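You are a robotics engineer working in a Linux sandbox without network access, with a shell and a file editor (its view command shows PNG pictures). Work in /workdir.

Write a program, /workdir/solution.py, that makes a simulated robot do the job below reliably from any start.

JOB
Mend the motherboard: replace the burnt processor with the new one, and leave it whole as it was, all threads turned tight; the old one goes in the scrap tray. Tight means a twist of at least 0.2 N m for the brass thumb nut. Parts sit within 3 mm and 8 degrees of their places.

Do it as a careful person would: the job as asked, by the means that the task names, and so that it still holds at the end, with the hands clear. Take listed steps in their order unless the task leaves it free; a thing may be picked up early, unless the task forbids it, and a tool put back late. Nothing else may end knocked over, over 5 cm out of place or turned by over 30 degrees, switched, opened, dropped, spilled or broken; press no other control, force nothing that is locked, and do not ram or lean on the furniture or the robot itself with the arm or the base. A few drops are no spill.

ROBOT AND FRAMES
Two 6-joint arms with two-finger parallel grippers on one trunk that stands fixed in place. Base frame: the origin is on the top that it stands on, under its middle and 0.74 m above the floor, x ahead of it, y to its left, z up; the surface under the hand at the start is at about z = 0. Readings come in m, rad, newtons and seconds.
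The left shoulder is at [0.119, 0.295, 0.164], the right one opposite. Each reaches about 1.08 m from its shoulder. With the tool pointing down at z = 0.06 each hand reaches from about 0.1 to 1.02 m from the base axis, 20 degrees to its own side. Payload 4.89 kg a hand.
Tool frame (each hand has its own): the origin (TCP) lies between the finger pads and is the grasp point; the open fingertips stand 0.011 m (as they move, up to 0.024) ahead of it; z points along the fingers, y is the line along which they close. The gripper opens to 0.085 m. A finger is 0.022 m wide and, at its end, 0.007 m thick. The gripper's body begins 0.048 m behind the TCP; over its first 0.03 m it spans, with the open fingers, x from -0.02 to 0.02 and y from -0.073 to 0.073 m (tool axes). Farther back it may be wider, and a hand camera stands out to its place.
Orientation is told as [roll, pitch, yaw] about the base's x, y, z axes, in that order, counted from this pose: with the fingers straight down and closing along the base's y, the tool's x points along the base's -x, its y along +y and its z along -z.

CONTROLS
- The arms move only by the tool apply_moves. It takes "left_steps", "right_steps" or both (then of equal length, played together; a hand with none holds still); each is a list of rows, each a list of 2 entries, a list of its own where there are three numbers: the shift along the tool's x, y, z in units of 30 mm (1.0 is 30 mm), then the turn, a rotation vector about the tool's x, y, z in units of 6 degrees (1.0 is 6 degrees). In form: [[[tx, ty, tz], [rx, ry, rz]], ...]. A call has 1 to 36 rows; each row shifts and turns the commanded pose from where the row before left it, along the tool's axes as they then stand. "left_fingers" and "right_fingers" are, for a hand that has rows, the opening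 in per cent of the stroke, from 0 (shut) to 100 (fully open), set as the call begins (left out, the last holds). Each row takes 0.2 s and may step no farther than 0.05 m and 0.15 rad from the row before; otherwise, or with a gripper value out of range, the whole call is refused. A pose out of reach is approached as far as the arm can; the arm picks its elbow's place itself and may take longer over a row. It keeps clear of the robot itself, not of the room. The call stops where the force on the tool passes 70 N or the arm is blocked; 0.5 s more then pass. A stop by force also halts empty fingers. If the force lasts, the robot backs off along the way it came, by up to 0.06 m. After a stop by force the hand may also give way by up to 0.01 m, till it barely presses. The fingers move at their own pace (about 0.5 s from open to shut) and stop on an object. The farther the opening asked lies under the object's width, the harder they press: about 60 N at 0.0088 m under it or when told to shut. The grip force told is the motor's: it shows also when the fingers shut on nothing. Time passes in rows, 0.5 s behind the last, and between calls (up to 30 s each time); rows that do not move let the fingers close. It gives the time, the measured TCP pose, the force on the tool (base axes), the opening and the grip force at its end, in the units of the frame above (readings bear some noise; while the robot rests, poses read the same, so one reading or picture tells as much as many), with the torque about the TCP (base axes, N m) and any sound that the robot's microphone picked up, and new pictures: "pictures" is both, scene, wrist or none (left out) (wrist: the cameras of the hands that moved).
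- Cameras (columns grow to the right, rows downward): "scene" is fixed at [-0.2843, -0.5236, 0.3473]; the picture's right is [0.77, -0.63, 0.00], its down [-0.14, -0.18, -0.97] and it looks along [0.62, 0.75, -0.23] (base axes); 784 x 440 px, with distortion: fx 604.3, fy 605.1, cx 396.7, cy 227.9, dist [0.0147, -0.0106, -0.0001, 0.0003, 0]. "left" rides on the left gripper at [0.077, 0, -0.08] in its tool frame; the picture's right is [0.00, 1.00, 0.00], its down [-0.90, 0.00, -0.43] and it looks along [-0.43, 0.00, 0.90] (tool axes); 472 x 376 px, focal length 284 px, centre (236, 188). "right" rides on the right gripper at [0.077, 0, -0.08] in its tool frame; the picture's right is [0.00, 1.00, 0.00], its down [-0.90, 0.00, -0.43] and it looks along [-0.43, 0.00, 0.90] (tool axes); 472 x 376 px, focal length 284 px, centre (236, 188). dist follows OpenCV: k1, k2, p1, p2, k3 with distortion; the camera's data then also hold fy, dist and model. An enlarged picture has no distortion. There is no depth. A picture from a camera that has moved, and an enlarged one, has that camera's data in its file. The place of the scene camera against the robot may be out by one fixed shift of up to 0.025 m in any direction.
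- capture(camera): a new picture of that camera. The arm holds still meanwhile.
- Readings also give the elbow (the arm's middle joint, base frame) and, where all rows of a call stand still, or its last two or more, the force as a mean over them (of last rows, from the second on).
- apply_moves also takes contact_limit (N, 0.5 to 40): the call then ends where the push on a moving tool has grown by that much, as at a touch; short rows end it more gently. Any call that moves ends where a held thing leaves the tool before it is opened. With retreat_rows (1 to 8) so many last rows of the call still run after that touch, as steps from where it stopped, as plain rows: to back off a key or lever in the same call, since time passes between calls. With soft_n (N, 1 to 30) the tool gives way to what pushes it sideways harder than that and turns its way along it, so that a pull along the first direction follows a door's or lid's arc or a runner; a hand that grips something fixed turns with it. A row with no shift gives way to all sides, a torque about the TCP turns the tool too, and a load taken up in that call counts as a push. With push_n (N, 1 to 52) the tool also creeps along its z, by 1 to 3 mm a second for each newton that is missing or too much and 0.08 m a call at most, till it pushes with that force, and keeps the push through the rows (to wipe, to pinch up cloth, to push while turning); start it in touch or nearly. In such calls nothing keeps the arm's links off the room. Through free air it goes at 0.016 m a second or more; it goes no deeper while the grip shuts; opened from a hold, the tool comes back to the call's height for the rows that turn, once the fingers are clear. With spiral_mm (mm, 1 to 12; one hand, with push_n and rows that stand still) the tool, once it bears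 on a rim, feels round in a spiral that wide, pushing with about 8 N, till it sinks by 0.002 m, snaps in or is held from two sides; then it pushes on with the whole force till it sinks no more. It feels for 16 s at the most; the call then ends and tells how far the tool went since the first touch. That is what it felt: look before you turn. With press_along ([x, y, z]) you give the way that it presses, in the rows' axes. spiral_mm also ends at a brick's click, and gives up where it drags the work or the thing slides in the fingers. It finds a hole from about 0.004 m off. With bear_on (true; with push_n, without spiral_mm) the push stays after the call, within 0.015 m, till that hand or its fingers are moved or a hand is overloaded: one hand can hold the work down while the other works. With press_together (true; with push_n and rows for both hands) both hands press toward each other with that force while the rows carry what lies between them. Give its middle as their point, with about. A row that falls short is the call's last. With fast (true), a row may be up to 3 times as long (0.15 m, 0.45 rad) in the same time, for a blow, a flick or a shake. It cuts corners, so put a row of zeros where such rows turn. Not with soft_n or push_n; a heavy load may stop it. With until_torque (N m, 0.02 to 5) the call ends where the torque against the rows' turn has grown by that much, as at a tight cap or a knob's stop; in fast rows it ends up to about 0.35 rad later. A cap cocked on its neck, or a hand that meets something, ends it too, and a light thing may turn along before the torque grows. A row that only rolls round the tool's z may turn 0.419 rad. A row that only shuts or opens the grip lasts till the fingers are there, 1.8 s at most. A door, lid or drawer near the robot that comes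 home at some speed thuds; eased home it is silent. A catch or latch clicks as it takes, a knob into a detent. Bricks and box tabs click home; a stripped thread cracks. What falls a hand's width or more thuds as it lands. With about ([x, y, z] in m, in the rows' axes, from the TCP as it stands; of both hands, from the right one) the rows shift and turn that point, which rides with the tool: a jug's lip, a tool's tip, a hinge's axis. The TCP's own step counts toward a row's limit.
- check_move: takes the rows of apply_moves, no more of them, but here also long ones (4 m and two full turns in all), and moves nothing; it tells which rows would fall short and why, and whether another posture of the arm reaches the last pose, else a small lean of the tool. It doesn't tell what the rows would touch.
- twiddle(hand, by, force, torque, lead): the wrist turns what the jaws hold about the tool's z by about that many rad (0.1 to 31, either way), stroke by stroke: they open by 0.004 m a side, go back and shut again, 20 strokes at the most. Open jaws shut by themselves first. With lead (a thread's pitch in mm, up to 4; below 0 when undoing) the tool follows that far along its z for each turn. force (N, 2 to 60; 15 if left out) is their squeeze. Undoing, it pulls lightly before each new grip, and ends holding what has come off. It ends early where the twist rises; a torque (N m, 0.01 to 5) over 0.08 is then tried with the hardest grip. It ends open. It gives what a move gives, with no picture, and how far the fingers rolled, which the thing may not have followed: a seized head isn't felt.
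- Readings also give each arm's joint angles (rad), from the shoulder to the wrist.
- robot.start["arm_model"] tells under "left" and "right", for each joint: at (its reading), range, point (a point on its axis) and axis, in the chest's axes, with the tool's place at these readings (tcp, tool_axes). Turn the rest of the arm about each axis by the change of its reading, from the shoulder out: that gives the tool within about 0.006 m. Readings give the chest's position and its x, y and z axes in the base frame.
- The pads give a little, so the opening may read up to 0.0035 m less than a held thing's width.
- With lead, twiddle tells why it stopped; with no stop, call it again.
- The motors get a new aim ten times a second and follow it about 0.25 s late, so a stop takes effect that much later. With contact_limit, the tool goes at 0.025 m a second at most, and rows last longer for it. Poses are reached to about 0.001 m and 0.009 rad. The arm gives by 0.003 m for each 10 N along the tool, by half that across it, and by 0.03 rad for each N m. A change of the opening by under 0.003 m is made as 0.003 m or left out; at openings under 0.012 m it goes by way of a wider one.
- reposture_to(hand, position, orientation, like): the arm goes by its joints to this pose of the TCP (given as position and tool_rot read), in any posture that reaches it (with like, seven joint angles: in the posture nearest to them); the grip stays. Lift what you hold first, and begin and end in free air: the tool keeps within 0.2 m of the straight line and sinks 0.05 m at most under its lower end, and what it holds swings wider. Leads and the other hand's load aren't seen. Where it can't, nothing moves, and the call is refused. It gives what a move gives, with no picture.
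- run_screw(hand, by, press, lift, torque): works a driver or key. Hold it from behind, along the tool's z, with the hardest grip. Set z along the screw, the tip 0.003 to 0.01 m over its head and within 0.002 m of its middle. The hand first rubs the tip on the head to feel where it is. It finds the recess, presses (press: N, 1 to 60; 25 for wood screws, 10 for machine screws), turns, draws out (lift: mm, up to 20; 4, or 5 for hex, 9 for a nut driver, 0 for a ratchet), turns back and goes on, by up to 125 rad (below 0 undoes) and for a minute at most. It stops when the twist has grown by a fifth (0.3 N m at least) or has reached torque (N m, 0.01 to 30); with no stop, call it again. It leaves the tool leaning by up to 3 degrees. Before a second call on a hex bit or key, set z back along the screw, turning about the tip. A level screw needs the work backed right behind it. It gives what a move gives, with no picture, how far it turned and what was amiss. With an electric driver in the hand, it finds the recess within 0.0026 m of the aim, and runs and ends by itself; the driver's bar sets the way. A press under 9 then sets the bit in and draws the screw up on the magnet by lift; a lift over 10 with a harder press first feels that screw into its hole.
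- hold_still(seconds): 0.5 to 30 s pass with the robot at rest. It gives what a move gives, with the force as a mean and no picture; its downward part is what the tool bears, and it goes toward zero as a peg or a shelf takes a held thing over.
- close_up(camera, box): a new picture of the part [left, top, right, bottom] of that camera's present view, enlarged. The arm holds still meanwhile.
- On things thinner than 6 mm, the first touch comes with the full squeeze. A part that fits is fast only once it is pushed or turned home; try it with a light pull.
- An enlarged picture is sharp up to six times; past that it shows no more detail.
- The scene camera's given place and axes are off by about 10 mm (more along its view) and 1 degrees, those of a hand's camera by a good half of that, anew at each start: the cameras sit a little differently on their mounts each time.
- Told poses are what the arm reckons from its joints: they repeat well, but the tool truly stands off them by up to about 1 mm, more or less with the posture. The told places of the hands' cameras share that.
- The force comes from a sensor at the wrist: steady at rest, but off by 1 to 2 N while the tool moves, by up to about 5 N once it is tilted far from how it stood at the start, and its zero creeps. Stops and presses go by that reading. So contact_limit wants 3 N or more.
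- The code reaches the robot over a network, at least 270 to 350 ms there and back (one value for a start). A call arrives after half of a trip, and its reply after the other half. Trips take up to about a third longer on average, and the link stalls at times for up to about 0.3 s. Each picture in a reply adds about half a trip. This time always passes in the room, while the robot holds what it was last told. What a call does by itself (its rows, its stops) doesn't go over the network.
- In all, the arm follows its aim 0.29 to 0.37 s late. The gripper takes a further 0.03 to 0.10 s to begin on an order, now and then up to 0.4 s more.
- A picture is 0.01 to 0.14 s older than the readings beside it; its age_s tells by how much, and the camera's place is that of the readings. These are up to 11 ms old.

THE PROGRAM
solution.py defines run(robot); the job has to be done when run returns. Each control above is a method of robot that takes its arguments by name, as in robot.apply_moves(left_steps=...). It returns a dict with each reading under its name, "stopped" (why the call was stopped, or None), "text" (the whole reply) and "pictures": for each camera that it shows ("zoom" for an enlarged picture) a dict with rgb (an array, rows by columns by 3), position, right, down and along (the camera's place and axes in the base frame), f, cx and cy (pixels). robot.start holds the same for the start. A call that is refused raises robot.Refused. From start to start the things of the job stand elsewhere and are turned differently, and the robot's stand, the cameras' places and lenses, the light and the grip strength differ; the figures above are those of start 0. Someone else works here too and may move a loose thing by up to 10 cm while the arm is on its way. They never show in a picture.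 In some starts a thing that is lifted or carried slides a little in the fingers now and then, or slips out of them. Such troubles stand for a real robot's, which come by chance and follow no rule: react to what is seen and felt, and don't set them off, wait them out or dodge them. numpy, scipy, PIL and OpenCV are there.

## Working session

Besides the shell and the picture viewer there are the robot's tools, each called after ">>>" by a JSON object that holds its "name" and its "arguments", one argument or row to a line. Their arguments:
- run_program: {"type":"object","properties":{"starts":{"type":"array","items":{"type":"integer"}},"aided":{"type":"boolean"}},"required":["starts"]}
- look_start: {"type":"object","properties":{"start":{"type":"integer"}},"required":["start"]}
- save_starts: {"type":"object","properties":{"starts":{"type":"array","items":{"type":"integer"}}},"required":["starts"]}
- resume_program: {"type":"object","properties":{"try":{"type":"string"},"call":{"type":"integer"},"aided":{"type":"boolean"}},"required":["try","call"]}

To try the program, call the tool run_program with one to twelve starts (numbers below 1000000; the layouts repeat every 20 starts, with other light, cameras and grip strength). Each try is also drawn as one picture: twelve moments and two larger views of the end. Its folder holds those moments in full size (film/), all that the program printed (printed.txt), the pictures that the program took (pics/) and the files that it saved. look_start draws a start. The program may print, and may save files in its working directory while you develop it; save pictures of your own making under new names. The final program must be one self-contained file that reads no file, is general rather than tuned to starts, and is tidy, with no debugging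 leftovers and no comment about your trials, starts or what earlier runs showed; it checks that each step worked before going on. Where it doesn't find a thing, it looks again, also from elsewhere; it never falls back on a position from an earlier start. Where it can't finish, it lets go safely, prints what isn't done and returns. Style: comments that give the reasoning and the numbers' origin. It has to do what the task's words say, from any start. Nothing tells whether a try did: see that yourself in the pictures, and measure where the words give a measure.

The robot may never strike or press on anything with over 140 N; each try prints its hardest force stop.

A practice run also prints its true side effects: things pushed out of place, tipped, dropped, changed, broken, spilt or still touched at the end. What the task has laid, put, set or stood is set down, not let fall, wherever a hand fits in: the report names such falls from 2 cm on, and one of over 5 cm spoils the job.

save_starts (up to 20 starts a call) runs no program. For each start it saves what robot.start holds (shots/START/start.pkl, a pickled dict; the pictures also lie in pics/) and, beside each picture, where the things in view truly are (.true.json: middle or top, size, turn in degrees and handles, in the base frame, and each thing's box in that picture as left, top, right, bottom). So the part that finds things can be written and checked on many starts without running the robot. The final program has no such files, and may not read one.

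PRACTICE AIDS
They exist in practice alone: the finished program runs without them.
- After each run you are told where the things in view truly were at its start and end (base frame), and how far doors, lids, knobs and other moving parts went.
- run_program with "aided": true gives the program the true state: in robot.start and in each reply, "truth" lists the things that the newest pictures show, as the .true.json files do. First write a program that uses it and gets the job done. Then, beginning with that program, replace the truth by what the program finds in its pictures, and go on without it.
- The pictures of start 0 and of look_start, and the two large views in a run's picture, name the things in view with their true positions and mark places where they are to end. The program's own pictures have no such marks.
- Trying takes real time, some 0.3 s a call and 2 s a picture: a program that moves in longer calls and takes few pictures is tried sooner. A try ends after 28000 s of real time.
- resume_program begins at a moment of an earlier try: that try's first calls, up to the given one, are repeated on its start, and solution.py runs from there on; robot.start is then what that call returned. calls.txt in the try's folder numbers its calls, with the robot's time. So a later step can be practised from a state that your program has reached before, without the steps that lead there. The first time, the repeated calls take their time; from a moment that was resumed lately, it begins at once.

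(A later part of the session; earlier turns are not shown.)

```bash
cd /workdir && wc -l src/*.py && cat src/a_geometry.py && cat src/b_shapes.py
```

```text
   99 src/a_geometry.py
  342 src/b_shapes.py
  281 src/c_vision.py
  252 src/d_hand.py
  929 src/e_job.py
 1903 total
"""Replace a motherboard's burnt processor.

The right arm does the work and sees through its wrist camera; the left one stays out of the way.
The order is the leaflet's: fan, thumb nuts, clamp bar and heat sink come off and wait on the bench,
the burnt processor goes to the scrap tray, and the new one and the cooler go on in reverse.

Every pose comes from fitting a wire model of the thing to a picture. Loose things are looked at
right before they are gripped (somebody may have moved them), and again in the hand right before
they are put in (they may have slid). Lengths are in m, those of the models in mm.
"""
from collections import namedtuple
from copy import copy
from itertools import chain, product, repeat

import cv2
import numpy as np
from scipy import ndimage, optimize
from scipy.spatial.transform import Rotation

MM = 0.001
DEG = np.pi / 180
X, Y, Z = np.eye(3)
inv = np.linalg.inv


class Trouble(Exception):
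    """A step has failed in every way that the program knows."""


# ---------------------------------------------------------------------------- poses (4 x 4)

def pose(axes=np.eye(3), place=(0, 0, 0)):
    result = np.eye(4)
    result[:3, :3], result[:3, 3] = axes, place
    return result


def twist(six):
    """The pose of a shift (first three numbers) and a rotation vector (last three)."""
    return pose(Rotation.from_rotvec(np.array(six[3:6], float)).as_matrix(), six[:3])


def shift(x=0.0, y=0.0, z=0.0):
    return pose(place=(x, y, z))


def turn(x=0.0, y=0.0, z=0.0):
    return twist([0, 0, 0, x, y, z])


def apply(frame, points):
    return np.asarray(points) @ frame[:3, :3].T + frame[:3, 3]


def rotation_vector(frame):
    return Rotation.from_matrix(frame[:3, :3]).as_rotvec()


def yaw_of(frame):
    return np.arctan2(frame[1, 0] - frame[0, 1], frame[0, 0] + frame[1, 1])


def tilt_of(frame):
    return np.arccos(np.clip(frame[2, 2], -1, 1))


def wrap(angle, period=2 * np.pi):
    return (angle + period / 2) % period - period / 2


def distance(a, b):
    """Level distance between two poses."""
    return np.linalg.norm(a[:2, 3] - b[:2, 3])


def span(reach, step):
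    """Even steps from -reach to reach, through zero."""
    count = int(reach / step + 1e-6)
    return np.arange(-count, count + 1) * step


def lattice(*axes):
    return np.stack(np.meshgrid(*axes, indexing='ij'), -1).reshape(-1, len(axes))


DOWN = pose(np.diag([-1.0, 1.0, -1.0]))     # the tool at orientation [0, 0, 0]


def upright(x, y, z, yaw):
    """A tool pose with the fingers straight down."""
    return shift(x, y, z) @ turn(z=yaw) @ DOWN


def tip_lead(gap):
    """How far the fingertips stand ahead of the TCP. They swing on 57 mm links, which
    gives the data sheet's 11 mm when open and 24 mm when shut."""
    return np.sqrt(0.05715 ** 2 - (gap / 2 - 0.0058) ** 2) - 0.0328


# ---------------------------------------------------------------------------- models

COLOURS = ('bench', 'green', 'red', 'pink', 'gold', 'brown', 'olive', 'grey', 'light', 'dark')


def rectangle(x0, x1, y0, y1):
    return np.array([[x0, y0], [x1, y0], [x1, y1], [x0, y1]], float)


def box(half_x, half_y):
    return rectangle(-half_x, half_x, -half_y, half_y)


def circle(radius, x=0.0, y=0.0, count=24):
    angle = (np.arange(count) + 0.5) * 2 * np.pi / count
    return np.c_[x + radius * np.cos(angle), y + radius * np.sin(angle)]


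def rounded(x0, x1, y0, y1, radius):
    """A rectangle with round corners."""
    centres = rectangle(x0 + radius, x1 - radius, y0 + radius, y1 - radius)[[2, 3, 0, 1]]
    return np.repeat(centres, 4, axis=0) + circle(radius, count=16)


def along(outline, step):
    """Points about a step apart on a closed outline, and its direction at each."""
    points, directions = [], []
    for a, b in zip(outline, np.roll(outline, -1, axis=0)):
        length = np.linalg.norm(b - a)
        count = max(1, round(length / step))
        points += [a + (b - a) * (k + 0.5) / count for k in range(count)]
        directions += [(b - a) / length] * count
    return np.array(points), np.array(directions)


def prism(outline, z0, z1):
    """A convex, anticlockwise outline drawn up from z0 to z1, as planes (normals, offsets)."""
    side = np.roll(outline, -1, axis=0) - outline
    normals = np.c_[side[:, 1], -side[:, 0]] / np.linalg.norm(side, axis=1)[:, None]
    offsets = np.r_[(normals * outline).sum(1), z1, -z0] * MM
    return np.r_[np.c_[normals, np.zeros(len(side))], [[0, 0, 1], [0, 0, -1]]], offsets


def blocked(points, eye, solids):
    """Which points have one of the solids between them and the eye."""
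    result = np.zeros(len(points), bool)
    for normals, offsets in solids:
        rate = (eye - points) @ normals.T
        rate[np.abs(rate) < 1e-12] = 1e-12
        crossing = (offsets - 0.1 * MM - points @ normals.T) / rate
        enters = np.where(rate < 0, crossing, 0).max(1)
        leaves = np.where(rate > 0, crossing, 1).min(1)
        result |= enters < leaves
    return result


class Shape:
    """What a thing looks like: edges, solids that hide edges, and spots of known colour.
    Its origin is the middle of its foot, with z up and y along the line of the studs."""

    def __init__(self, step):
        self.step = step
        self.solids, self.hulls = [], []        # as planes, and as corners
        self.points, self.directions = np.zeros((0, 3)), np.zeros((0, 3))
        self.spots, self.colours, self.weights = np.zeros((0, 3)), np.zeros(0, int), np.zeros(0)
        self.facing = np.zeros((0, 3))          # of each spot; zero for those beside the thing
        self.pinches = []       # where it can be gripped: (middle, closing line, width)
        self.downs = []         # what it can stand on: (direction, grasps that it takes to right it)
        self.ways_up = [np.eye(4)]      # the same as turns, without those that look alike
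        self.tipping = 0        # let go at up to this tilt, it falls upright

    def edge(self, outline, z, step=None):
        points, directions = along(outline, step or self.step)
        self.points = np.r_[self.points, np.c_[points, np.full(len(points), z)] * MM]
        self.directions = np.r_[self.directions, np.c_[directions, np.zeros(len(points))]]

    def solid(self, outline, z0, z1):
        self.solids.append(prism(outline, z0, z1))
        self.hulls.append(np.array([[x, y, z] for x, y in outline for z in (z0, z1)]) * MM)

    def block(self, outline, z0, z1):
        self.solid(outline, z0, z1)
        self.edge(outline, z0)
        self.edge(outline, z1)

    def paint(self, colour, spots, z, weight=1.0, facing=Z):
        """The spots have this colour; with a weight below zero they have another."""
        count = len(spots)
        self.spots = np.r_[self.spots, np.c_[np.array(spots), np.full(count, z)] * MM]
        self.colours = np.r_[self.colours, [COLOURS.index(colour)] * count]
        self.weights = np.r_[self.weights, [weight / count] * count]
        self.facing = np.r_[self.facing, np.broadcast_to(facing, (count, 3))]

    def paint_sides(self, colour, outline, heights, step):
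        """About a third of the sides faces up when the thing has fallen over."""
        spots, directions = along(outline, step)
        for z in heights:
            self.paint(colour, spots, z, 3 / len(heights), np.cross(np.c_[directions, 0 * spots[:, 0]], Z))

    def surround(self, colour, outline, height, step, weight=1.0):
        """The thing's colour ends within this outline, which keeps it from matching larger things."""
        for z in (0, height):
            self.paint(colour, along(outline, step)[0], z, -weight / 2, facing=0)

    def upright_edge(self, x, y, z0, z1):
        heights = np.linspace(z0, z1, 5)[1:-1]
        self.points = np.r_[self.points, lattice([x], [y], heights) * MM]
        self.directions = np.r_[self.directions, [[0, 0, 1]] * len(heights)]

    def pinch(self, middles, line, width):
        self.pinches += [(np.array(middle) * MM, np.array(line, float), width * MM) for middle in middles]

    def stands(self, sides, tipping, other_sides=()):
        self.downs = ([(-Z, 0), (Z, 2)] + [(sign * side, 1) for side in sides for sign in (-1, 1)]
                      + [(sign * side, 2) for side in other_sides for sign in (-1, 1)])
        self.ways_up += [turn(x=np.pi)] + [turn(*np.cross(Z, side) * np.pi / 2)
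                                           for side in (*sides[:2], *other_sides)]
        self.tipping = tipping * DEG

    def finished(self):
        """Edges along x, y and z each fix other things, so the rarer kind counts for more."""
        kind = np.abs(self.directions).argmax(1)
        self.worth = np.bincount(kind)[kind] ** -0.7
        self.worth /= self.worth.sum()
        self.low, self.high = self.points.min(0), self.points.max(0)
        self.low[2] = 0
        self.middle = (self.low + self.high) / 2
        self.radius = np.linalg.norm(self.points - self.middle, axis=1).max()
        self.moved = np.zeros_like(self.points)
        boxes = [map(np.linspace, hull.min(0), hull.max(0), (np.ptp(hull, axis=0) // 0.015 + 2).astype(int))
                 for hull in self.hulls if len(hull) == 8]
        self.skin = np.concatenate(self.hulls + [lattice(*axes) for axes in boxes])
        return self

    def corners(self, margin=0.0):
        return lattice(*zip(self.low - [margin, margin, 0], self.high + [margin, margin, 0]))


# The sizes below are measured on the parts, in rectified close-ups.
STUD_Y = 50          # the two studs stand this far to either side of the socket's middle
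STUD_TOP, PCB_TOP = 94, 18.6
GOLD_MARK = np.array([[-30.5, 30.5], [-30.5, 47.5], [-47.5, 30.5]])


def board_shape():
    """The bolted board with its cooler on. The origin lies on the bench under the socket."""
    shape = Shape(4)
    shape.edge(rectangle(-90, 110, -105, 105), 3.9)                     # base plate
    shape.edge(rectangle(-75, 95.1, -85.1, 85.1), PCB_TOP)
    shape.edge(GOLD_MARK, PCB_TOP, step=2)
    shape.edge(rectangle(-50, 2, -82.2, -72.1), 30)                     # white connector
    shape.edge(circle(9.3), 80.1)                                       # the fan's hub
    shape.solid(rectangle(-75, 95, -85, 85), 17, PCB_TOP)
    shape.solid(rectangle(-50, 2, -82.2, -72.1), PCB_TOP, 30)
    shape.solid(rectangle(72, 97, -50, 75), PCB_TOP, 38)                # ports
    shape.solid(box(27.5, 27.5), PCB_TOP, 80)
    for side in (-1, 1):
        shape.solid(circle(13, y=side * STUD_Y, count=12), 55, 80)
        shape.solid(rectangle(-8, 8, *sorted((side * 26, side * 57))), 55, 98)
    shape.paint('green', lattice([-55, -38, 30, 85], [-62, 62, 75]), PCB_TOP)
    shape.paint('bench', along(rectangle(-110, 130, -135, 135), 60)[0], 0, 0.5)
    shape.paint('dark', lattice([-22, 22], [-22, 22]), 80, 0.5)
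    shape.paint('light', circle(4, count=4), 80, 0.5)
    shape.paint('light', lattice([-42, -24, -6], [-77]), 30, 0.5)
    shape.paint('gold', [GOLD_MARK.mean(0)], PCB_TOP, 0.2)
    return shape.finished()


def body(*blocks):
    """A shape that is only kept clear of, from (outline, height) pairs."""
    shape = Shape(0)
    for outline, height in blocks:
        shape.solid(outline, 0, height)
    return shape


BOARD_BODY = body(
    (rectangle(-90, 110, -105, 105), 4), (box(10, 125), 9),                     # plate, bolts
    (rectangle(-75, 95, -85, 85), PCB_TOP), (rectangle(-69, -61, -64, 64), 27),     # board, slot
    (rectangle(-50, 2, -82, -72), 30), (rectangle(46, 65, -44, 44), 27),        # connector, capacitors
    (circle(10.5, 60, -68), 23), (rectangle(72, 97, -40, 72), 48),              # cell, ports
    (box(19, 19), 26), *((box(7.5, 7.5) + corner, 40) for corner in box(21.5, 21.5)),   # socket, guides
    *((circle(radius, y=y), top) for y in (-STUD_Y, STUD_Y) for radius, top in ((5.5, 25), (3.2, STUD_TOP))))
TRAY_BODY = body((box(65, 55), 4), *((rectangle(*wall), 26) for wall in (
    (-65, -61, -55, 55), (61, 65, -55, 55), (-65, 65, -55, -51), (-65, 65, 51, 55))))
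PAD_BODY = body((box(35, 35), 3), (box(14, 14), 16))


def fan_shape():
    shape = Shape(3)
    shape.block(box(27.5, 27.5), 0, 12)
    shape.edge(circle(9.3, count=48), 12.1)                             # the hub's white label
    for side in (-1, 1):
        arm = np.r_[[[-7, 30.5], [7, 30.5]], circle(7, y=STUD_Y, count=20)[:10]] * side
        shape.solid(arm, 14, 30)
        shape.edge(arm, 30, step=2)
        shape.solid(rectangle(-8, 8, *sorted((side * 26, side * 30.5))), 0, 30)
        shape.paint('dark', lattice([-4, 4], side * np.array([33, 42, 52])), 30, 0.5)
    shape.paint('light', np.r_[circle(7, count=6), [[0, 0]]], 12)
    shape.paint('dark', np.r_[lattice([-24, 24], [-24, -18, 18, 24]), circle(10.5, count=8)], 12)
    shape.paint('dark', lattice([-16, 16], [-52, -42, 42, 52]), 14, -0.5, facing=0)
    shape.paint('dark', np.r_[lattice([-24, 24], [-24, -18, 18, 24]), lattice([0], [-56, 0, 56])], 0,
                facing=-Z)
    shape.paint_sides('dark', box(27.5, 27.5), [6], 12)
    shape.pinch([(0, 0, 6)], X, 55)
    shape.pinch([(-21, 0, 6), (21, 0, 6)], Y, 55)                       # beside the arms
    shape.stands([X], 55)
    return shape.finished()


def nut_shape():
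    shape = Shape(1.5)
    shape.block(circle(12.8, count=48), 5, 15)                          # mean of the flutes
    shape.solid(circle(6.4), 0, 5)
    shape.edge(circle(6.4), 0)
    for z in (0, 15):
        shape.edge(circle(3.2, count=16), z)
    shape.paint('gold', np.r_[circle(11, count=12), circle(6, count=6)], 15)
    shape.paint('gold', circle(11, count=12), 5, facing=-Z)
    shape.paint_sides('gold', circle(12.8), [7, 13], 4)
    shape.paint_sides('gold', circle(6.4, count=12), [2], 4)
    shape.surround('gold', circle(16, count=12), 15, 10)
    across = [turn(z=angle)[:3, 0] for angle in np.arange(8) * np.pi / 8]
    for line in across:
        shape.pinch([(0, 0, 10)], line, 25.6)
    shape.pinch([(0, 0, 7.5)], Z, 15)
    shape.stands(across, 0)
    return shape.finished()


def bar_shape():
    shape = Shape(4)
    shape.solid(box(7, 59), 0, 10)
    shape.edge(box(7, 59), 0)
    shape.edge(box(6.8, 58.8), 10, step=2.5)                            # inside its chamfer
    for z, facing in ((10, Z), (0, -Z)):
        shape.paint('red', lattice([-4.5, 4.5], span(56, 14)), z, facing=facing)
        for side in (-1, 1):
            shape.edge(circle(3.9, y=side * STUD_Y, count=20), z)
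    shape.paint_sides('red', box(7, 59), [5], 14)
    shape.surround('red', box(11, 63), 10, 12)
    for line, width in ((X, 14), (Z, 10)):
        shape.pinch(lattice([0], [0, -40, 40], [5]), line, width)
    shape.stands([Y], 40, other_sides=[X])      # it is too long to be turned about its length
    shape.downs[1] = (Z, 0)                     # its top and its foot are alike
    del shape.ways_up[1]
    return shape.finished()


def sink_shape():
    shape = Shape(10)
    shape.solid(box(25, 25), 0, 3)
    shape.edge(box(25, 25), 0, step=4)
    fins = np.linspace(-24.2, 24.2, 15)
    for x in fins:
        top = 24 if abs(x) < 8 else 26                                  # the groove for the bar
        fin = rectangle(x - 0.8, x + 0.8, -25, 25)
        shape.solid(fin, 0, top)
        shape.edge(fin, top)
        for corner in fin[[0, 2]]:
            shape.upright_edge(*corner, 3, top)
        shape.paint('light', lattice([x], [-22, 0, 22]), top, 0.5 / len(fins))
    shape.paint('grey', lattice(span(21, 7), span(21, 7)), 25)
    shape.paint('light', lattice(span(21, 14), span(21, 14)), 0, facing=-Z)
    shape.paint_sides('grey', box(25, 25), [5, 21], 12)
    shape.surround('grey', box(29, 29), 26, 12)
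    for line in (X, Y):
        shape.pinch([(0, 0, 13)], line, 50)
    shape.stands([X, Y], 40)
    return shape.finished()


def processor_shape(colour, underside):
    """The cut, gold corner is at (-x, +y), as it is in the socket."""
    def cut_square(half, cut):
        return np.array([[-half, -half], [half, -half], [half, half],
                         [cut - half, half], [-half, half - cut]])

    shape = Shape(2)
    shape.block(cut_square(20, 5.5), 0, 2)
    shape.solid(cut_square(18.7, 4.7), 2, 6)
    shape.edge(cut_square(18.7, 4.7), 6)
    shape.edge(np.array([[-18.6, 5.2], [-5.2, 18.6]]), 6)
    band = np.array([[-16, 11], [-13.5, 13.5], [-11, 16]])
    shape.paint('gold', band, 6, 0.5)
    shape.paint(colour, along(box(16, 16), 8)[0][:10], 6)
    shape.paint(colour, lattice([-15.5], [-10, -2]), 6, 0.2)
    shape.paint(underside, lattice(span(16, 16), span(16, 16)), 0, facing=-Z)
    shape.surround(colour, box(24, 24), 6, 12, 0.7)
    shape.paint(underside, along(box(24, 24), 12)[0], 0, -0.7, facing=-Z)
    for line in (X, Y):
        shape.pinch([(0, 0, 2)], line, 40)
    shape.stands([], 80)
    return shape.finished()


def tray_shape():
    shape = Shape(5)
    shape.edge(rounded(-65, 65, -55, 55, 12), 26)
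    shape.edge(rounded(-65, 65, -55, 55, 12), 0)
    shape.solid(rounded(-65, 65, -55, 55, 12), 0, 26)
    shape.paint('red', along(box(58, 48), 16)[0], 26)
    shape.surround('red', box(73, 63), 26, 16)
    return shape.finished()


def pad_shape():
    """The pink pad on which the new processor waits."""
    shape = Shape(5)
    shape.solid(box(35, 35), 0, 3)
    shape.solid(box(20, 20), 3, 22)
    shape.edge(box(35, 35), 3)
    shape.paint('pink', along(box(30, 30), 12)[0], 3)
    shape.surround('pink', box(42, 42), 3, 16)
    return shape.finished()


def finger_solids(gap):
    """The fingers and their links in the tool's frame, a little oversize."""
    inner, tip = gap / 2 / MM, tip_lead(gap) / MM
    solids = []
    for side in (-1, 1):
        for width, y0, y1, z in ((12, inner - 0.3, inner + 10, tip + 1),
                                 (16, inner + 5, inner + 60, tip - 12),
                                 (20, max(0.8 * inner, 7), 70, tip - 51)):
            solids.append(prism(rectangle(-width, width, *sorted((side * y0, side * y1))), -60, z))
    return solids


def hand_skin(gap):
    """Points on the outside of the fingers, gripper, camera and wrist, in the tool's frame."""
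    inner, tip = gap / 2 / MM, tip_lead(gap) / MM
    finger = np.r_[lattice(span(11, 5.5), inner + np.array([0, 3.7, 7.5]), [tip]),
                   lattice([-11, 11], [inner, inner + 8], tip - np.array([6, 12, 20])),
                   lattice([-12, 0, 12], [inner, inner + 13], [tip - 30]),
                   lattice(span(19, 9.5), inner + np.array([0, 15, 30]), [tip - 45]),
                   lattice(span(20, 10), np.arange(0, 74, 12), [-48])]
    camera = np.array([[x, y, z] for y in span(24, 12)
                       for x, z in ((56, -84), (70, -78), (84, -72), (98, -66), (110, -92))])
    rings = [np.c_[circle(radius, count=20), np.full(20, z)]
             for radius, z in ((40, -78), (40, -130), (48, -190), (70, -250), (110, -330))]
    return np.concatenate([finger, finger * [1, -1, 1], camera, *rings]) * MM
```

```bash
cd /workdir && cat src/c_vision.py
```

```text
# ---------------------------------------------------------------------------- seeing

def ramp(value, zero, one):
    return np.clip((value - zero) / (one - zero), 0, 1)


def chroma(rgb):
    """log(red / green) and log(green / blue), which shade and exposure hardly change."""
    logs = np.log(rgb + 4)
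    return logs[..., :2] - logs[..., 1:]


class View:
    """A picture of the wrist camera with everything needed to measure in it."""

    def __init__(self, picture, tool, gap, mount_error, bench_chroma):
        self.rgb = cv2.GaussianBlur(np.asarray(picture['rgb'], np.float32), (0, 0), 0.7)
        axes = np.array([picture['right'], picture['down'], picture['along']]).T
        self.told = pose(Rotation.from_matrix(axes).as_matrix(), picture['position'])
        self.camera = self.told @ mount_error
        self.focal = picture['f']
        self.centre = np.array([picture['cx'], picture['cy']]) - 0.5     # to array indices
        self.size = np.array(self.rgb.shape[1::-1])
        self.tool, self.gap, self.bench_chroma = tool, gap, bench_chroma
        self.layers = {}

    def project(self, points):
        """Pixels of points in the camera's frame."""
        return points[..., :2] / np.maximum(points[..., 2:], 1e-3) * self.focal + self.centre

    def pixels(self, points):
        """Pixels of points in the base frame."""
        return self.project(apply(inv(self.camera), points))

    def scale(self, frame):
        """Pixels to the metre at a thing's distance."""
        return self.focal / max((inv(self.camera) @ frame)[2, 3], 0.05)

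    def shows(self, points):
        """Which points in the base frame lie in the picture and clear of the fingers."""
        pixels, to_tool = self.pixels(points), inv(self.tool)
        inside = ((pixels > 3) & (pixels < self.size - 4)).all(1)
        inside[inside] = ~blocked(apply(to_tool, points[inside]),
                                  apply(to_tool, self.camera[:3, 3]), finger_solids(self.gap))
        return inside

    def colours(self):
        """How much each pixel has of each of COLOURS, from 0 to 1. The limits lie midway
        between the chromas and brightnesses of the things themselves."""
        if 'colours' not in self.layers:
            both = chroma(self.rgb)
            red, yellow, level = both[..., 0], both[..., 1], self.rgb.max(2)
            bench = ramp(np.linalg.norm(both - self.bench_chroma, axis=2), 0.2, 0.11)
            plain = ramp(np.hypot(red - 0.04, yellow - 0.06), 0.28, 0.16)
            warm = ramp(red, -0.05, 0.1) * ramp(red, 0.9, 0.65)
            maps = dict(
                bench=bench,
                green=ramp(np.minimum(-red, yellow), 0.08, 0.2),
                red=ramp(red, 0.6, 0.9),
                pink=ramp(red, 0.15, 0.27) * ramp(red, 0.75, 0.6) * ramp(yellow, 0.25, 0.12),
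                gold=ramp(red, -0.25, -0.1) * ramp(red, 0.9, 0.65) * ramp(yellow, 0.3, 0.6),
                brown=warm * ramp(red + yellow, 0.35, 0.6),
                olive=ramp(np.hypot(red + 0.04, yellow - 0.22), 0.17, 0.1),
                grey=plain,
                light=plain * ramp(level, 60, 95),
                dark=plain * ramp(level, 100, 70))
            self.layers['colours'] = np.stack([maps[name] for name in COLOURS], -1)
        return self.layers['colours']

    def evidence(self, blur):
        """Layers for the search: each colour from -1 to 1, then the local edge direction as the
        cosine and sine of twice its angle. All are zero (no evidence) where the fingers are."""
        blur = round(max(blur, 0.5) * 2) / 2
        if blur not in self.layers:
            gx, gy = (cv2.Sobel(self.rgb, -1, *order) / 4 for order in ((1, 0), (0, 1)))
            xx, yy, xy = (gx * gx).sum(2), (gy * gy).sum(2), (gx * gy).sum(2)
            direction = np.stack([xx - yy, 2 * xy], -1) / (xx + yy + 150)[..., None]
            layers = np.concatenate([2 * self.colours() - 1, direction], -1).astype(np.float32)
            layers *= self.clear_of_fingers()[..., None]
            layers = cv2.GaussianBlur(layers, (0, 0), blur)
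            self.layers[blur] = np.pad(layers, ((1, 1), (1, 1), (0, 0)))
        return self.layers[blur]

    def clear_of_fingers(self):
        if 'clear' not in self.layers:
            columns, rows = (np.arange(2, size, 4) for size in self.size)
            rays = (lattice(rows, columns)[:, ::-1] - self.centre) / self.focal
            to_tool = inv(self.tool) @ self.camera
            far = apply(to_tool, np.c_[rays, np.ones(len(rays))])
            clear = ~blocked(far, to_tool[:3, 3], finger_solids(self.gap))
            clear = clear.reshape(len(rows), len(columns)).astype(np.float32)
            self.layers['clear'] = cv2.resize(clear, tuple(map(int, self.size)))
        return self.layers['clear']

    def outline(self, shape, frame, clip=True):
        """Which edge points of a shape the camera can see, their pixels and edge normals."""
        eye = apply(inv(frame), self.camera[:3, 3])
        seen = ~blocked(shape.points - shape.moved, eye, shape.solids)
        if clip:
            seen &= self.shows(apply(frame, shape.points))
        points = shape.points[seen]
        pixels = self.pixels(apply(frame, points))
        ahead = self.pixels(apply(frame, points + 0.1 * MM * shape.directions[seen])) - pixels
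        ahead /= np.linalg.norm(ahead, axis=1)[:, None] + 1e-12
        return seen, pixels, ahead[:, ::-1] * [1, -1]

    def match(self, shape, frame, shifts, step):
        """How well the picture agrees with the shape at frame + each shift: colour, edges."""
        layers = self.evidence(0.4 * step * self.scale(frame))
        to_camera = inv(self.camera)
        moved = (to_camera[:3, :3] @ shifts.T).astype(np.float32)[..., None]
        samples = 120 if len(shifts) < 5000 else 40

        def cells(points):
            """Where the layers of each point's pixel begin, for each shift."""
            x, y, z = apply(to_camera @ frame, points).T.astype(np.float32)[:, None] + moved
            scale = np.float32(self.focal) / np.maximum(z, 1e-3)
            column, row = (np.clip(value * scale + float(centre + 1.5), 0, int(size + 1)).astype(np.int32)
                           for value, centre, size in zip((x, y), self.centre, self.size))
            return (row * layers.shape[1] + column) * layers.shape[2]

        # A spot beside the thing says nothing if the thing itself is before or behind it.
        # Nor does one on a steep face, which mirrors the bench.
        eye, beside = apply(inv(frame), self.camera[:3, 3]), ~shape.facing.any(1)
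        counts = beside | (shape.facing @ frame[2, :3] > 0.4)
        spots = shape.spots[counts]
        weights = shape.weights[counts] * ~blocked(spots + beside[counts, None] * (spots - eye), eye, shape.solids)
        colour = layers.take(cells(spots) + shape.colours[counts]) @ weights / (np.abs(weights).sum() + 1e-6)

        seen, _, normals = self.outline(shape, frame, clip=False)
        worth = np.cumsum(shape.worth[seen])
        keep = np.searchsorted(worth, (np.arange(samples) + 0.5) / samples * worth[-1])
        index, (x, y) = cells(shape.points[seen][keep]) + len(COLOURS), normals[keep].T
        edges = layers.take(index) @ (x * x - y * y) + layers.take(index + 1) @ (2 * x * y)
        return colour, edges / samples

    def snap(self, pixels, normals, reach):
        """Offset along each normal to the nearest strong edge, and a weight from 0 to 1."""
        steps = span(np.ceil(reach) + 1.5, 0.5)
        profile = 0
        for aside in (-1.5, 0, 1.5):        # three lines side by side average out the grain
            start = pixels + aside * normals[:, ::-1] * [1, -1]
            line = (start[:, None] + steps[:, None] * normals[:, None]).astype(np.float32)
            profile = profile + cv2.remap(self.rgb, line, None, cv2.INTER_CUBIC,
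                                          borderMode=cv2.BORDER_REPLICATE) / 3
        slope = np.linalg.norm(profile[:, 2:] - profile[:, :-2], axis=2)
        before, here, after, steps = slope[:, :-2], slope[:, 1:-1], slope[:, 2:], steps[2:-2]
        merit = here / (here + 12) * np.exp(-0.5 * (steps / (0.6 * reach)) ** 2)
        merit *= (here >= before) & (here > after)
        best = np.arange(len(pixels)), merit.argmax(1)
        before, here, after = before[best], here[best], after[best]
        vertex = 0.25 * (before - after) / np.minimum(before - 2 * here + after, -1e-6)
        weights = (merit[best] > 0) * here ** 2 / (here ** 2 + 36)
        return steps[best[1]] + np.clip(vertex, -0.25, 0.25), weights


Fit = namedtuple('Fit', 'frame colour met')     # met: the share of the edges that are there


def merit(fit):
    return fit.met + 0.5 * fit.colour


def search(views, shape, guess, axes, reach, swing, step, count=1):
    """Try the shape on a grid of poses round the guess: shifted within reach along the axes and
    turned within swing about them. Gives the count best poses that are not each other's
    neighbours, each with its colour score."""
    shifts = lattice(*(span(r, step) for r in reach)) @ axes.T
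    pivot = pose(axes, apply(guess, shape.middle))
    pitch = 1.5 * step / shape.radius           # moves the shape's rim by little more than a step
    found = []
    for angles in lattice(*(span(s, min(s, pitch)) if s else [0] for s in swing)):
        frame = pivot @ turn(*angles) @ inv(pivot) @ guess
        colour, edges = np.mean([view.match(shape, frame, shifts, step) for view in views], axis=0)
        total = colour + edges
        for _ in range(count):
            k = total.argmax()
            found.append((total[k], shift(*shifts[k]) @ frame, colour[k]))
            total[np.linalg.norm(shifts - shifts[k], axis=1) < 2.5 * step] = -np.inf
    best, corners = [], shape.corners()
    for _, frame, colour in sorted(found, key=lambda item: -item[0]):
        if len(best) < count and all(np.abs(apply(frame, corners) - apply(other, corners)).max()
                                     > 2.5 * step for other, _ in best):
            best.append((frame, colour))
    return best


def refine(views, shape, guess, axes, spread):
    """Pull the shape's edges onto those of the pictures (Gauss-Newton, outliers weighed down).
    spread says how far it may be expected to shift along the axes and to turn about them."""
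    pivot = pose(axes, apply(guess, shape.middle))
    rest = inv(pivot) @ guess
    x, met = np.zeros(6), 0.0
    for reach in np.array([1.5, 1.2, 1.0, 0.8, 0.6, 0.5, 0.4, 0.4]) * MM:
        frame = pivot @ twist(x) @ rest
        normal, right, hits, worth = np.diag(1 / spread ** 2), -x / spread ** 2, 0.0, 0.0
        for view in views:
            seen, pixels, normals = view.outline(shape, frame)
            if seen.sum() < 8:
                continue
            scale = view.scale(frame)
            within = max(1.5, reach * scale)
            offsets, weights = view.snap(pixels, normals, within)
            error = 0.3 + 0.1 * MM * scale          # of an edge in the picture and in the model
            weights *= shape.worth[seen]
            hits += weights @ (1 / (1 + (offsets / (2.5 * error)) ** 4))
            worth += shape.worth[seen].sum()
            # Neighbouring points err alike, so a whole shape counts as 40 independent ones.
            weights *= 40 / error ** 2 / (1 + (offsets / (0.35 * within)) ** 2)
            slopes = np.array([
                ((view.pixels(apply(pivot @ twist(x + nudge) @ rest, shape.points[seen])) - pixels)
                 * normals).sum(1) / 1e-6 for nudge in 1e-6 * np.eye(6)])
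            normal += (slopes * weights) @ slopes.T
            right += (slopes * weights) @ offsets
        x = x + np.linalg.solve(normal, right)
        met = hits / max(worth, 0.2 * len(views))   # a scrap of the shape is no proof
    frame = pivot @ twist(x) @ rest
    colour = np.mean([view.match(shape, frame, np.zeros((1, 3)), 0)[0] for view in views])
    return Fit(frame, colour, met)


def find_all(views, shape, guess, reach, swing, step, spread, axes=np.eye(3), count=4):
    """Search from coarse to fine and refine the best few poses."""
    fits = []
    for frame, _ in search(views, shape, guess, axes, reach, swing, step, count):
        fine = step
        while fine > 0.8 * MM:
            near, turned = np.minimum(reach, 1.4 * fine), np.minimum(swing, 1.5 * fine / shape.radius)
            fine /= 3
            for about_one_axis in np.diag(turned)[turned > 0] if turned.any() else [turned]:
                frame = search(views, shape, frame, axes, near, about_one_axis, fine)[0][0]
        fits.append(refine(views, shape, frame, axes, spread))
    return fits


def find(*arguments, **options):
    return max(find_all(*arguments, **options), key=merit)


def lying(shape, way_up, place):
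    """The shape's pose, that way up, with its middle over a place and its lowest point at it."""
    x, y, _ = apply(way_up, shape.middle)
    return shift(*place - np.array([x, y, apply(way_up, shape.skin)[:, 2].min()])) @ way_up


def find_anyhow(views, shape, period, place):
    """Find a thing near a place, whichever way up it is and whatever it leans on."""
    step, fits = shape.radius / 16 + 2 * MM, []
    for way_up in shape.ways_up:
        swing = period / 2 if abs(way_up[2, 2]) > 0.5 else np.pi
        for frame, _ in search(views, shape, lying(shape, way_up, place), np.eye(3),
                               (0.024, 0.024, 0.024), (0, 0, swing), step, count=2):
            fits.append(find(views, shape, frame, [2 * step] * 3, (36 * DEG, 36 * DEG, 2 * step / shape.radius),
                             step, LOOSE, count=2))
    return max(fits, key=merit)


def as_seen(view, shape, frame):
    """The shape with its edges moved to where this picture has them, its pose being known.
    Fitted to a later picture from the same side, it is free of the model's small errors."""
    seen, pixels, normals = view.outline(shape, frame)
    offsets, weights = view.snap(pixels, normals, max(1.5, 0.7 * MM * view.scale(frame)))
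    to_camera = inv(view.camera) @ frame
    points = apply(to_camera, shape.points[seen])
    points[:, :2] += normals * (offsets * (weights > 0.5) * points[:, 2] / view.focal)[:, None]
    learnt = copy(shape)
    learnt.moved = np.zeros_like(shape.points)
    learnt.moved[seen] = apply(inv(to_camera), points) - shape.points[seen]
    learnt.points = shape.points + learnt.moved
    return learnt


# How free a thing is: lying on a level top, held (in the tool's axes, y between the pads), or
# anyhow. Three shifts, then three turns.
RESTING = np.array([5 * MM, 5 * MM, 0.2 * MM, 0.15 * DEG, 0.15 * DEG, 5 * DEG])
GRIPPED = np.array([5 * MM, 0.3 * MM, 0.2 * MM, 0.15 * DEG, 0.15 * DEG, 1 * DEG])
HELD = np.array([0.3 * MM, 0.3 * MM, 0.3 * MM, 0.4 * DEG, 0.5 * DEG, 1 * DEG])
SLID = np.array([5 * MM, 0.5 * MM, 5 * MM, 0.4 * DEG, 5 * DEG, 1 * DEG])
LOOSE = np.array([5 * MM, 5 * MM, 5 * MM, 5 * DEG, 5 * DEG, 5 * DEG])
```

```bash
cd /workdir && cat src/d_hand.py
```

```text
# ---------------------------------------------------------------------------- the hand

class Dropped(Exception):
    """What the hand held has left it."""


STILL = [[0, 0, 0], [0, 0, 0]]
OPEN = 0.085
ROW_SHIFT, ROW_TURN, ROW_ROLL = 0.045, 0.14, 0.41    # just under what a row may do
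WRIST_RANGE = 2.9                                    # of the last joint's 3.05 rad either way


class Hand:
    """One arm. Moves are planned from the measured pose, so errors do not add up."""

    def __init__(self, robot, side):
        self.robot, self.side = robot, side
        model = robot.start['arm_model'][side]
        shoulder = np.array(model['point'][0])
        self.base = (shoulder + robot.start['chest position'])[:2]
        self.wrist_offset = (np.array(model['point'][-1]) - shoulder) @ model['axis'][1]
        self.asked = None       # the opening last asked for
        self.load = None        # the part that is held
        self.read(robot.start)

    def read(self, reply):
        def reading(name):
            return np.array(reply[f'{self.side}_{name}'])

        self.reply = reply
        axes = Rotation.from_euler('xyz', reading('tool_rot')).as_matrix()
        self.tool = pose(axes, reading('position')) @ DOWN
        self.force, self.moment = reading('wrist_force'), reading('moment')
        self.gap, self.wrist = float(reading('finger_gap')), reading('joint angles')[-1]
        # Without a thing between them, the fingers reach the opening that was asked for.
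        if self.load and self.gap < self.asked + 1.2 * MM:
            self.load = None
            raise Dropped

    def wrist_at(self, goal):
        """The last joint's angle at a pose: it takes up what the first joint turns."""
        def heading(tool):
            x, y = apply(tool, [0, 0, -0.25])[:2] - self.base     # the wrist is 0.25 m up the tool
            aside = np.clip(self.wrist_offset / np.hypot(x, y), -1, 1)
            return np.arctan2(y, x) - np.arcsin(aside) - yaw_of(tool @ DOWN)

        return wrap(self.wrist + heading(goal) - heading(self.tool))

    def turning(self, goal):
        """A function from the share of the way to the tool's axes, and the whole angle. The turn
        goes the way round that keeps the wrist within its range."""
        start = self.tool
        spin = wrap(yaw_of(goal @ DOWN) - yaw_of(start @ DOWN))
        spin -= 2 * np.pi * round((self.wrist_at(goal) - self.wrist + spin) / (2 * np.pi))
        lean = rotation_vector(turn(z=-spin) @ goal @ inv(start))
        return (lambda share: (turn(z=share * spin) @ turn(*share * lean) @ start)[:3, :3],
                abs(spin) + np.linalg.norm(lean))

    def stations(self, places, shares, angle, step):
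        """Rows of (x, y, z, share of the turn) from here through the places.
        A place that is given twice makes a pause, so that the corner there is not cut."""
        result = [np.r_[self.tool[:3, 3], 0]]
        for station in np.c_[places, shares]:
            leg = station - result[-1]
            count = int(max(np.linalg.norm(leg[:3]) / step, leg[3] * angle / ROW_TURN) - 1e-6) + 1
            result += list(np.linspace(result[-1], station, count + 1)[1:])
        return np.array(result[1:])

    def through(self, places, shares, goal, step=ROW_SHIFT):
        """Row poses from here through the places, turned by those shares of the way to the goal."""
        axes_at, angle = self.turning(goal)
        return [pose(axes_at(share), place) for *place, share in self.stations(places, shares, angle, step)]

    def line(self, goal, step=ROW_SHIFT):
        return self.through([goal[:3, 3]], [1], goal, step)

    def rows(self, path):
        rows, at = [], self.tool
        for goal in path:
            step = inv(at) @ goal
            moved, turned = np.round(step[:3, 3], 4), rotation_vector(step)    # the robot rounds so
            rows.append([(moved / 0.03).tolist(), (turned / (6 * DEG)).tolist()])
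            at = at @ twist(np.r_[moved, turned])
        return rows

    def play(self, rows, gap=None, **options):
        if gap is not None:
            self.asked = gap
            options[f'{self.side}_fingers'] = float(np.clip(100 * gap / OPEN, 0, 100))
        self.read(self.robot.apply_moves(**{f'{self.side}_steps': rows}, **options))
        return not self.reply['stopped']

    def follow(self, path, gap=None, **options):
        """True if the tool got to the path's end. A row that falls short reports no stop."""
        for first in range(0, len(path), 35):
            part = path[first:first + 35]
            if not self.play(self.rows(part) + [STILL], gap, **options):
                return False
            if np.linalg.norm(self.tool[:3, 3] - part[-1][:3, 3]) > 12 * MM:
                return False
        return True

    def move(self, goal, step=ROW_SHIFT, **options):
        return self.follow(self.line(goal, step), **options)

    def rise(self, height, **options):
        """Straight up to that height of the TCP, unless it is higher already."""
        return self.move(shift(z=max(height - self.tool[2, 3], 0)) @ self.tool, **options)

    def settle(self, goal):
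        """Take out what friction in the joints has left of a move."""
        for _ in range(3):
            error = inv(self.tool) @ goal
            if (np.linalg.norm(error[:3, 3]) < 0.3 * MM
                    and np.linalg.norm(rotation_vector(error)) < 0.25 * DEG):
                return
            self.move(goal, contact_limit=8)

    def set_gap(self, gap):
        self.play([STILL], gap)

    def release(self, gap):
        self.load = None
        self.set_gap(gap)

    def roll(self, angle, sink=0.0, **options):
        """Turn about the fingers' direction (clockwise from above), sinking evenly meanwhile."""
        count = max(1, int(np.ceil(abs(angle) / ROW_ROLL)))
        depths = np.diff(np.round(np.linspace(0, sink, count + 1), 4))
        return self.play([[[0, 0, float(depth / 0.03)], [0, 0, float(angle / count / (6 * DEG))]]
                          for depth in depths], **options)

    def can_follow(self, path):
        """The check takes longer rows than a move, so every few poses will do."""
        path = path[::-(len(path) // 16 + 1)][::-1]
        text = self.robot.check_move(**{f'{self.side}_steps': self.rows(path)})['text']
        return 'every row is in reach' in text

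    def can_reach(self, goal, *beyond):
        """Whether the arm can go to the goal from straight above, and on from there."""
        if abs(self.wrist_at(goal)) > WRIST_RANGE:
            return False
        height = max(self.tool[2, 3], goal[2, 3])
        places = [[*self.tool[:2, 3], height], [*goal[:2, 3], height], goal[:3, 3]]
        return self.can_follow(self.through(places, [0, 1, 1], goal, step=0.3)[::-3][::-1] + list(beyond))


class Eye:
    """The hand's camera."""

    def __init__(self, robot, hand):
        self.robot, self.hand = robot, hand
        self.mount_error = np.eye(4)
        self.bench_chroma = None
        self.whole = self.view(robot.start['pictures'][hand.side])
        self.mount = inv(hand.tool) @ self.whole.told

    def view(self, picture):
        return View(picture, self.hand.tool, self.hand.gap, self.mount_error, self.bench_chroma)

    def wide(self):
        return self.view(self.robot.capture(camera=self.hand.side)['pictures'][self.hand.side])

    def close(self, shape, frame, margin):
        """An enlarged picture of a shape and so much of its surroundings."""
        return self.enlarged(apply(frame, shape.corners(margin)))

    def enlarged(self, points):
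        camera = self.hand.tool @ self.mount @ self.mount_error
        size = self.whole.size
        pixels = self.whole.project(apply(inv(camera), points))
        low, high = np.clip(pixels.min(0), 0, size), np.clip(pixels.max(0), 0, size)
        extent = size * max(((high - low) / size).max(), 1 / 5)
        corner = np.clip((low + high - extent) / 2, 0, size - extent)
        reply = self.robot.close_up(camera=self.hand.side,
                                    box=[int(v) for v in np.r_[corner, corner + extent]])
        return self.view(reply['pictures']['zoom'])


OVER_LEAFLET = 0.3          # it is 0.265 m tall


class Bench:
    """A map of the bench in 1 cm cells: where it is bare, and how far tall things are."""
    CELL = 0.01

    def __init__(self):
        self.axes = np.arange(-0.15, 0.9, self.CELL), np.arange(-1.0, 1.0, self.CELL)
        self.form = tuple(map(len, self.axes))
        self.cells = lattice(*self.axes, [0])
        self.bare = np.zeros(len(self.cells), bool)
        self.clearance = None

    def add(self, view):
        seen = view.shows(self.cells)
        column, row = np.round(view.pixels(self.cells[seen])).astype(int).T
        self.bare[seen] |= view.colours()[row, column, COLOURS.index('bench')] > 0.5

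    def under(self, shape, frame, margin=0.0):
        points = apply(inv(frame), self.cells + [0, 0, frame[2, 3]])[:, :2]
        return ((points > shape.low[:2] - margin) & (points < shape.high[:2] + margin)).all(1)

    def distance_from(self, mask):
        return ndimage.distance_transform_edt(~mask.reshape(self.form), sampling=self.CELL).ravel()

    def finish(self, low_things):
        """What is neither bare nor one of these things counts as tall: the leaflet, the robot's
        own parts, and all that was not seen."""
        tall = ~self.bare
        for thing in low_things:
            tall &= ~self.under(thing.shape, thing.frame, 0.025)
        tall = ndimage.binary_opening(tall.reshape(self.form), np.ones((3, 3)))
        self.clearance = self.distance_from(tall) - self.distance_from(~tall)

    def room(self, places):
        """The distance from each place to the nearest tall thing; below zero within one."""
        index = np.round((np.asarray(places)[..., :2] - self.cells[0, :2]) / self.CELL).astype(int)
        index = np.clip(index, 0, np.array(self.form) - 1)
        return self.clearance.reshape(self.form)[index[..., 0], index[..., 1]]

    def intrusion(self, points):
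        """How far the points reach into the tall things; -2 cm if they keep well off."""
        return -self.room(points[points[:, 2] < OVER_LEAFLET]).min(initial=0.02)

    def is_free(self, points):
        """Whether the points keep off the tall things, whose outline is wider than their tops."""
        return (points[:, 2] > np.minimum(-2.5 * self.room(points), OVER_LEAFLET) - 5 * MM).all()


class Relief:
    """How high the known things stand, each made wider by a margin."""
    CELL, CORNER, SIZE = 2 * MM, np.array([-0.15, -1.0]), np.array([500, 1000])

    def __init__(self, things, margin):
        heights = np.zeros(self.SIZE[::-1], np.float32)
        hulls = [apply(thing.frame, hull) for thing in things for hull in thing.body.hulls]
        for hull in sorted(hulls, key=lambda hull: hull[:, 2].max()):
            cv2.fillConvexPoly(heights, cv2.convexHull(self.index(hull)), hull[:, 2].max())
        size = 2 * round(margin / self.CELL) + 1
        self.heights = cv2.dilate(heights, np.ones((size, size), np.uint8))

    def index(self, points):
        index = np.round((points[..., :2] - self.CORNER) / self.CELL)
        return np.clip(index, 0, self.SIZE - 1).astype(np.int32)

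    def under(self, points):
        index = self.index(points)
        return self.heights[index[..., 1], index[..., 0]]

    def clearance(self, points):
        """How far the points could sink."""
        return (points[:, 2] - self.under(points)).min()
```

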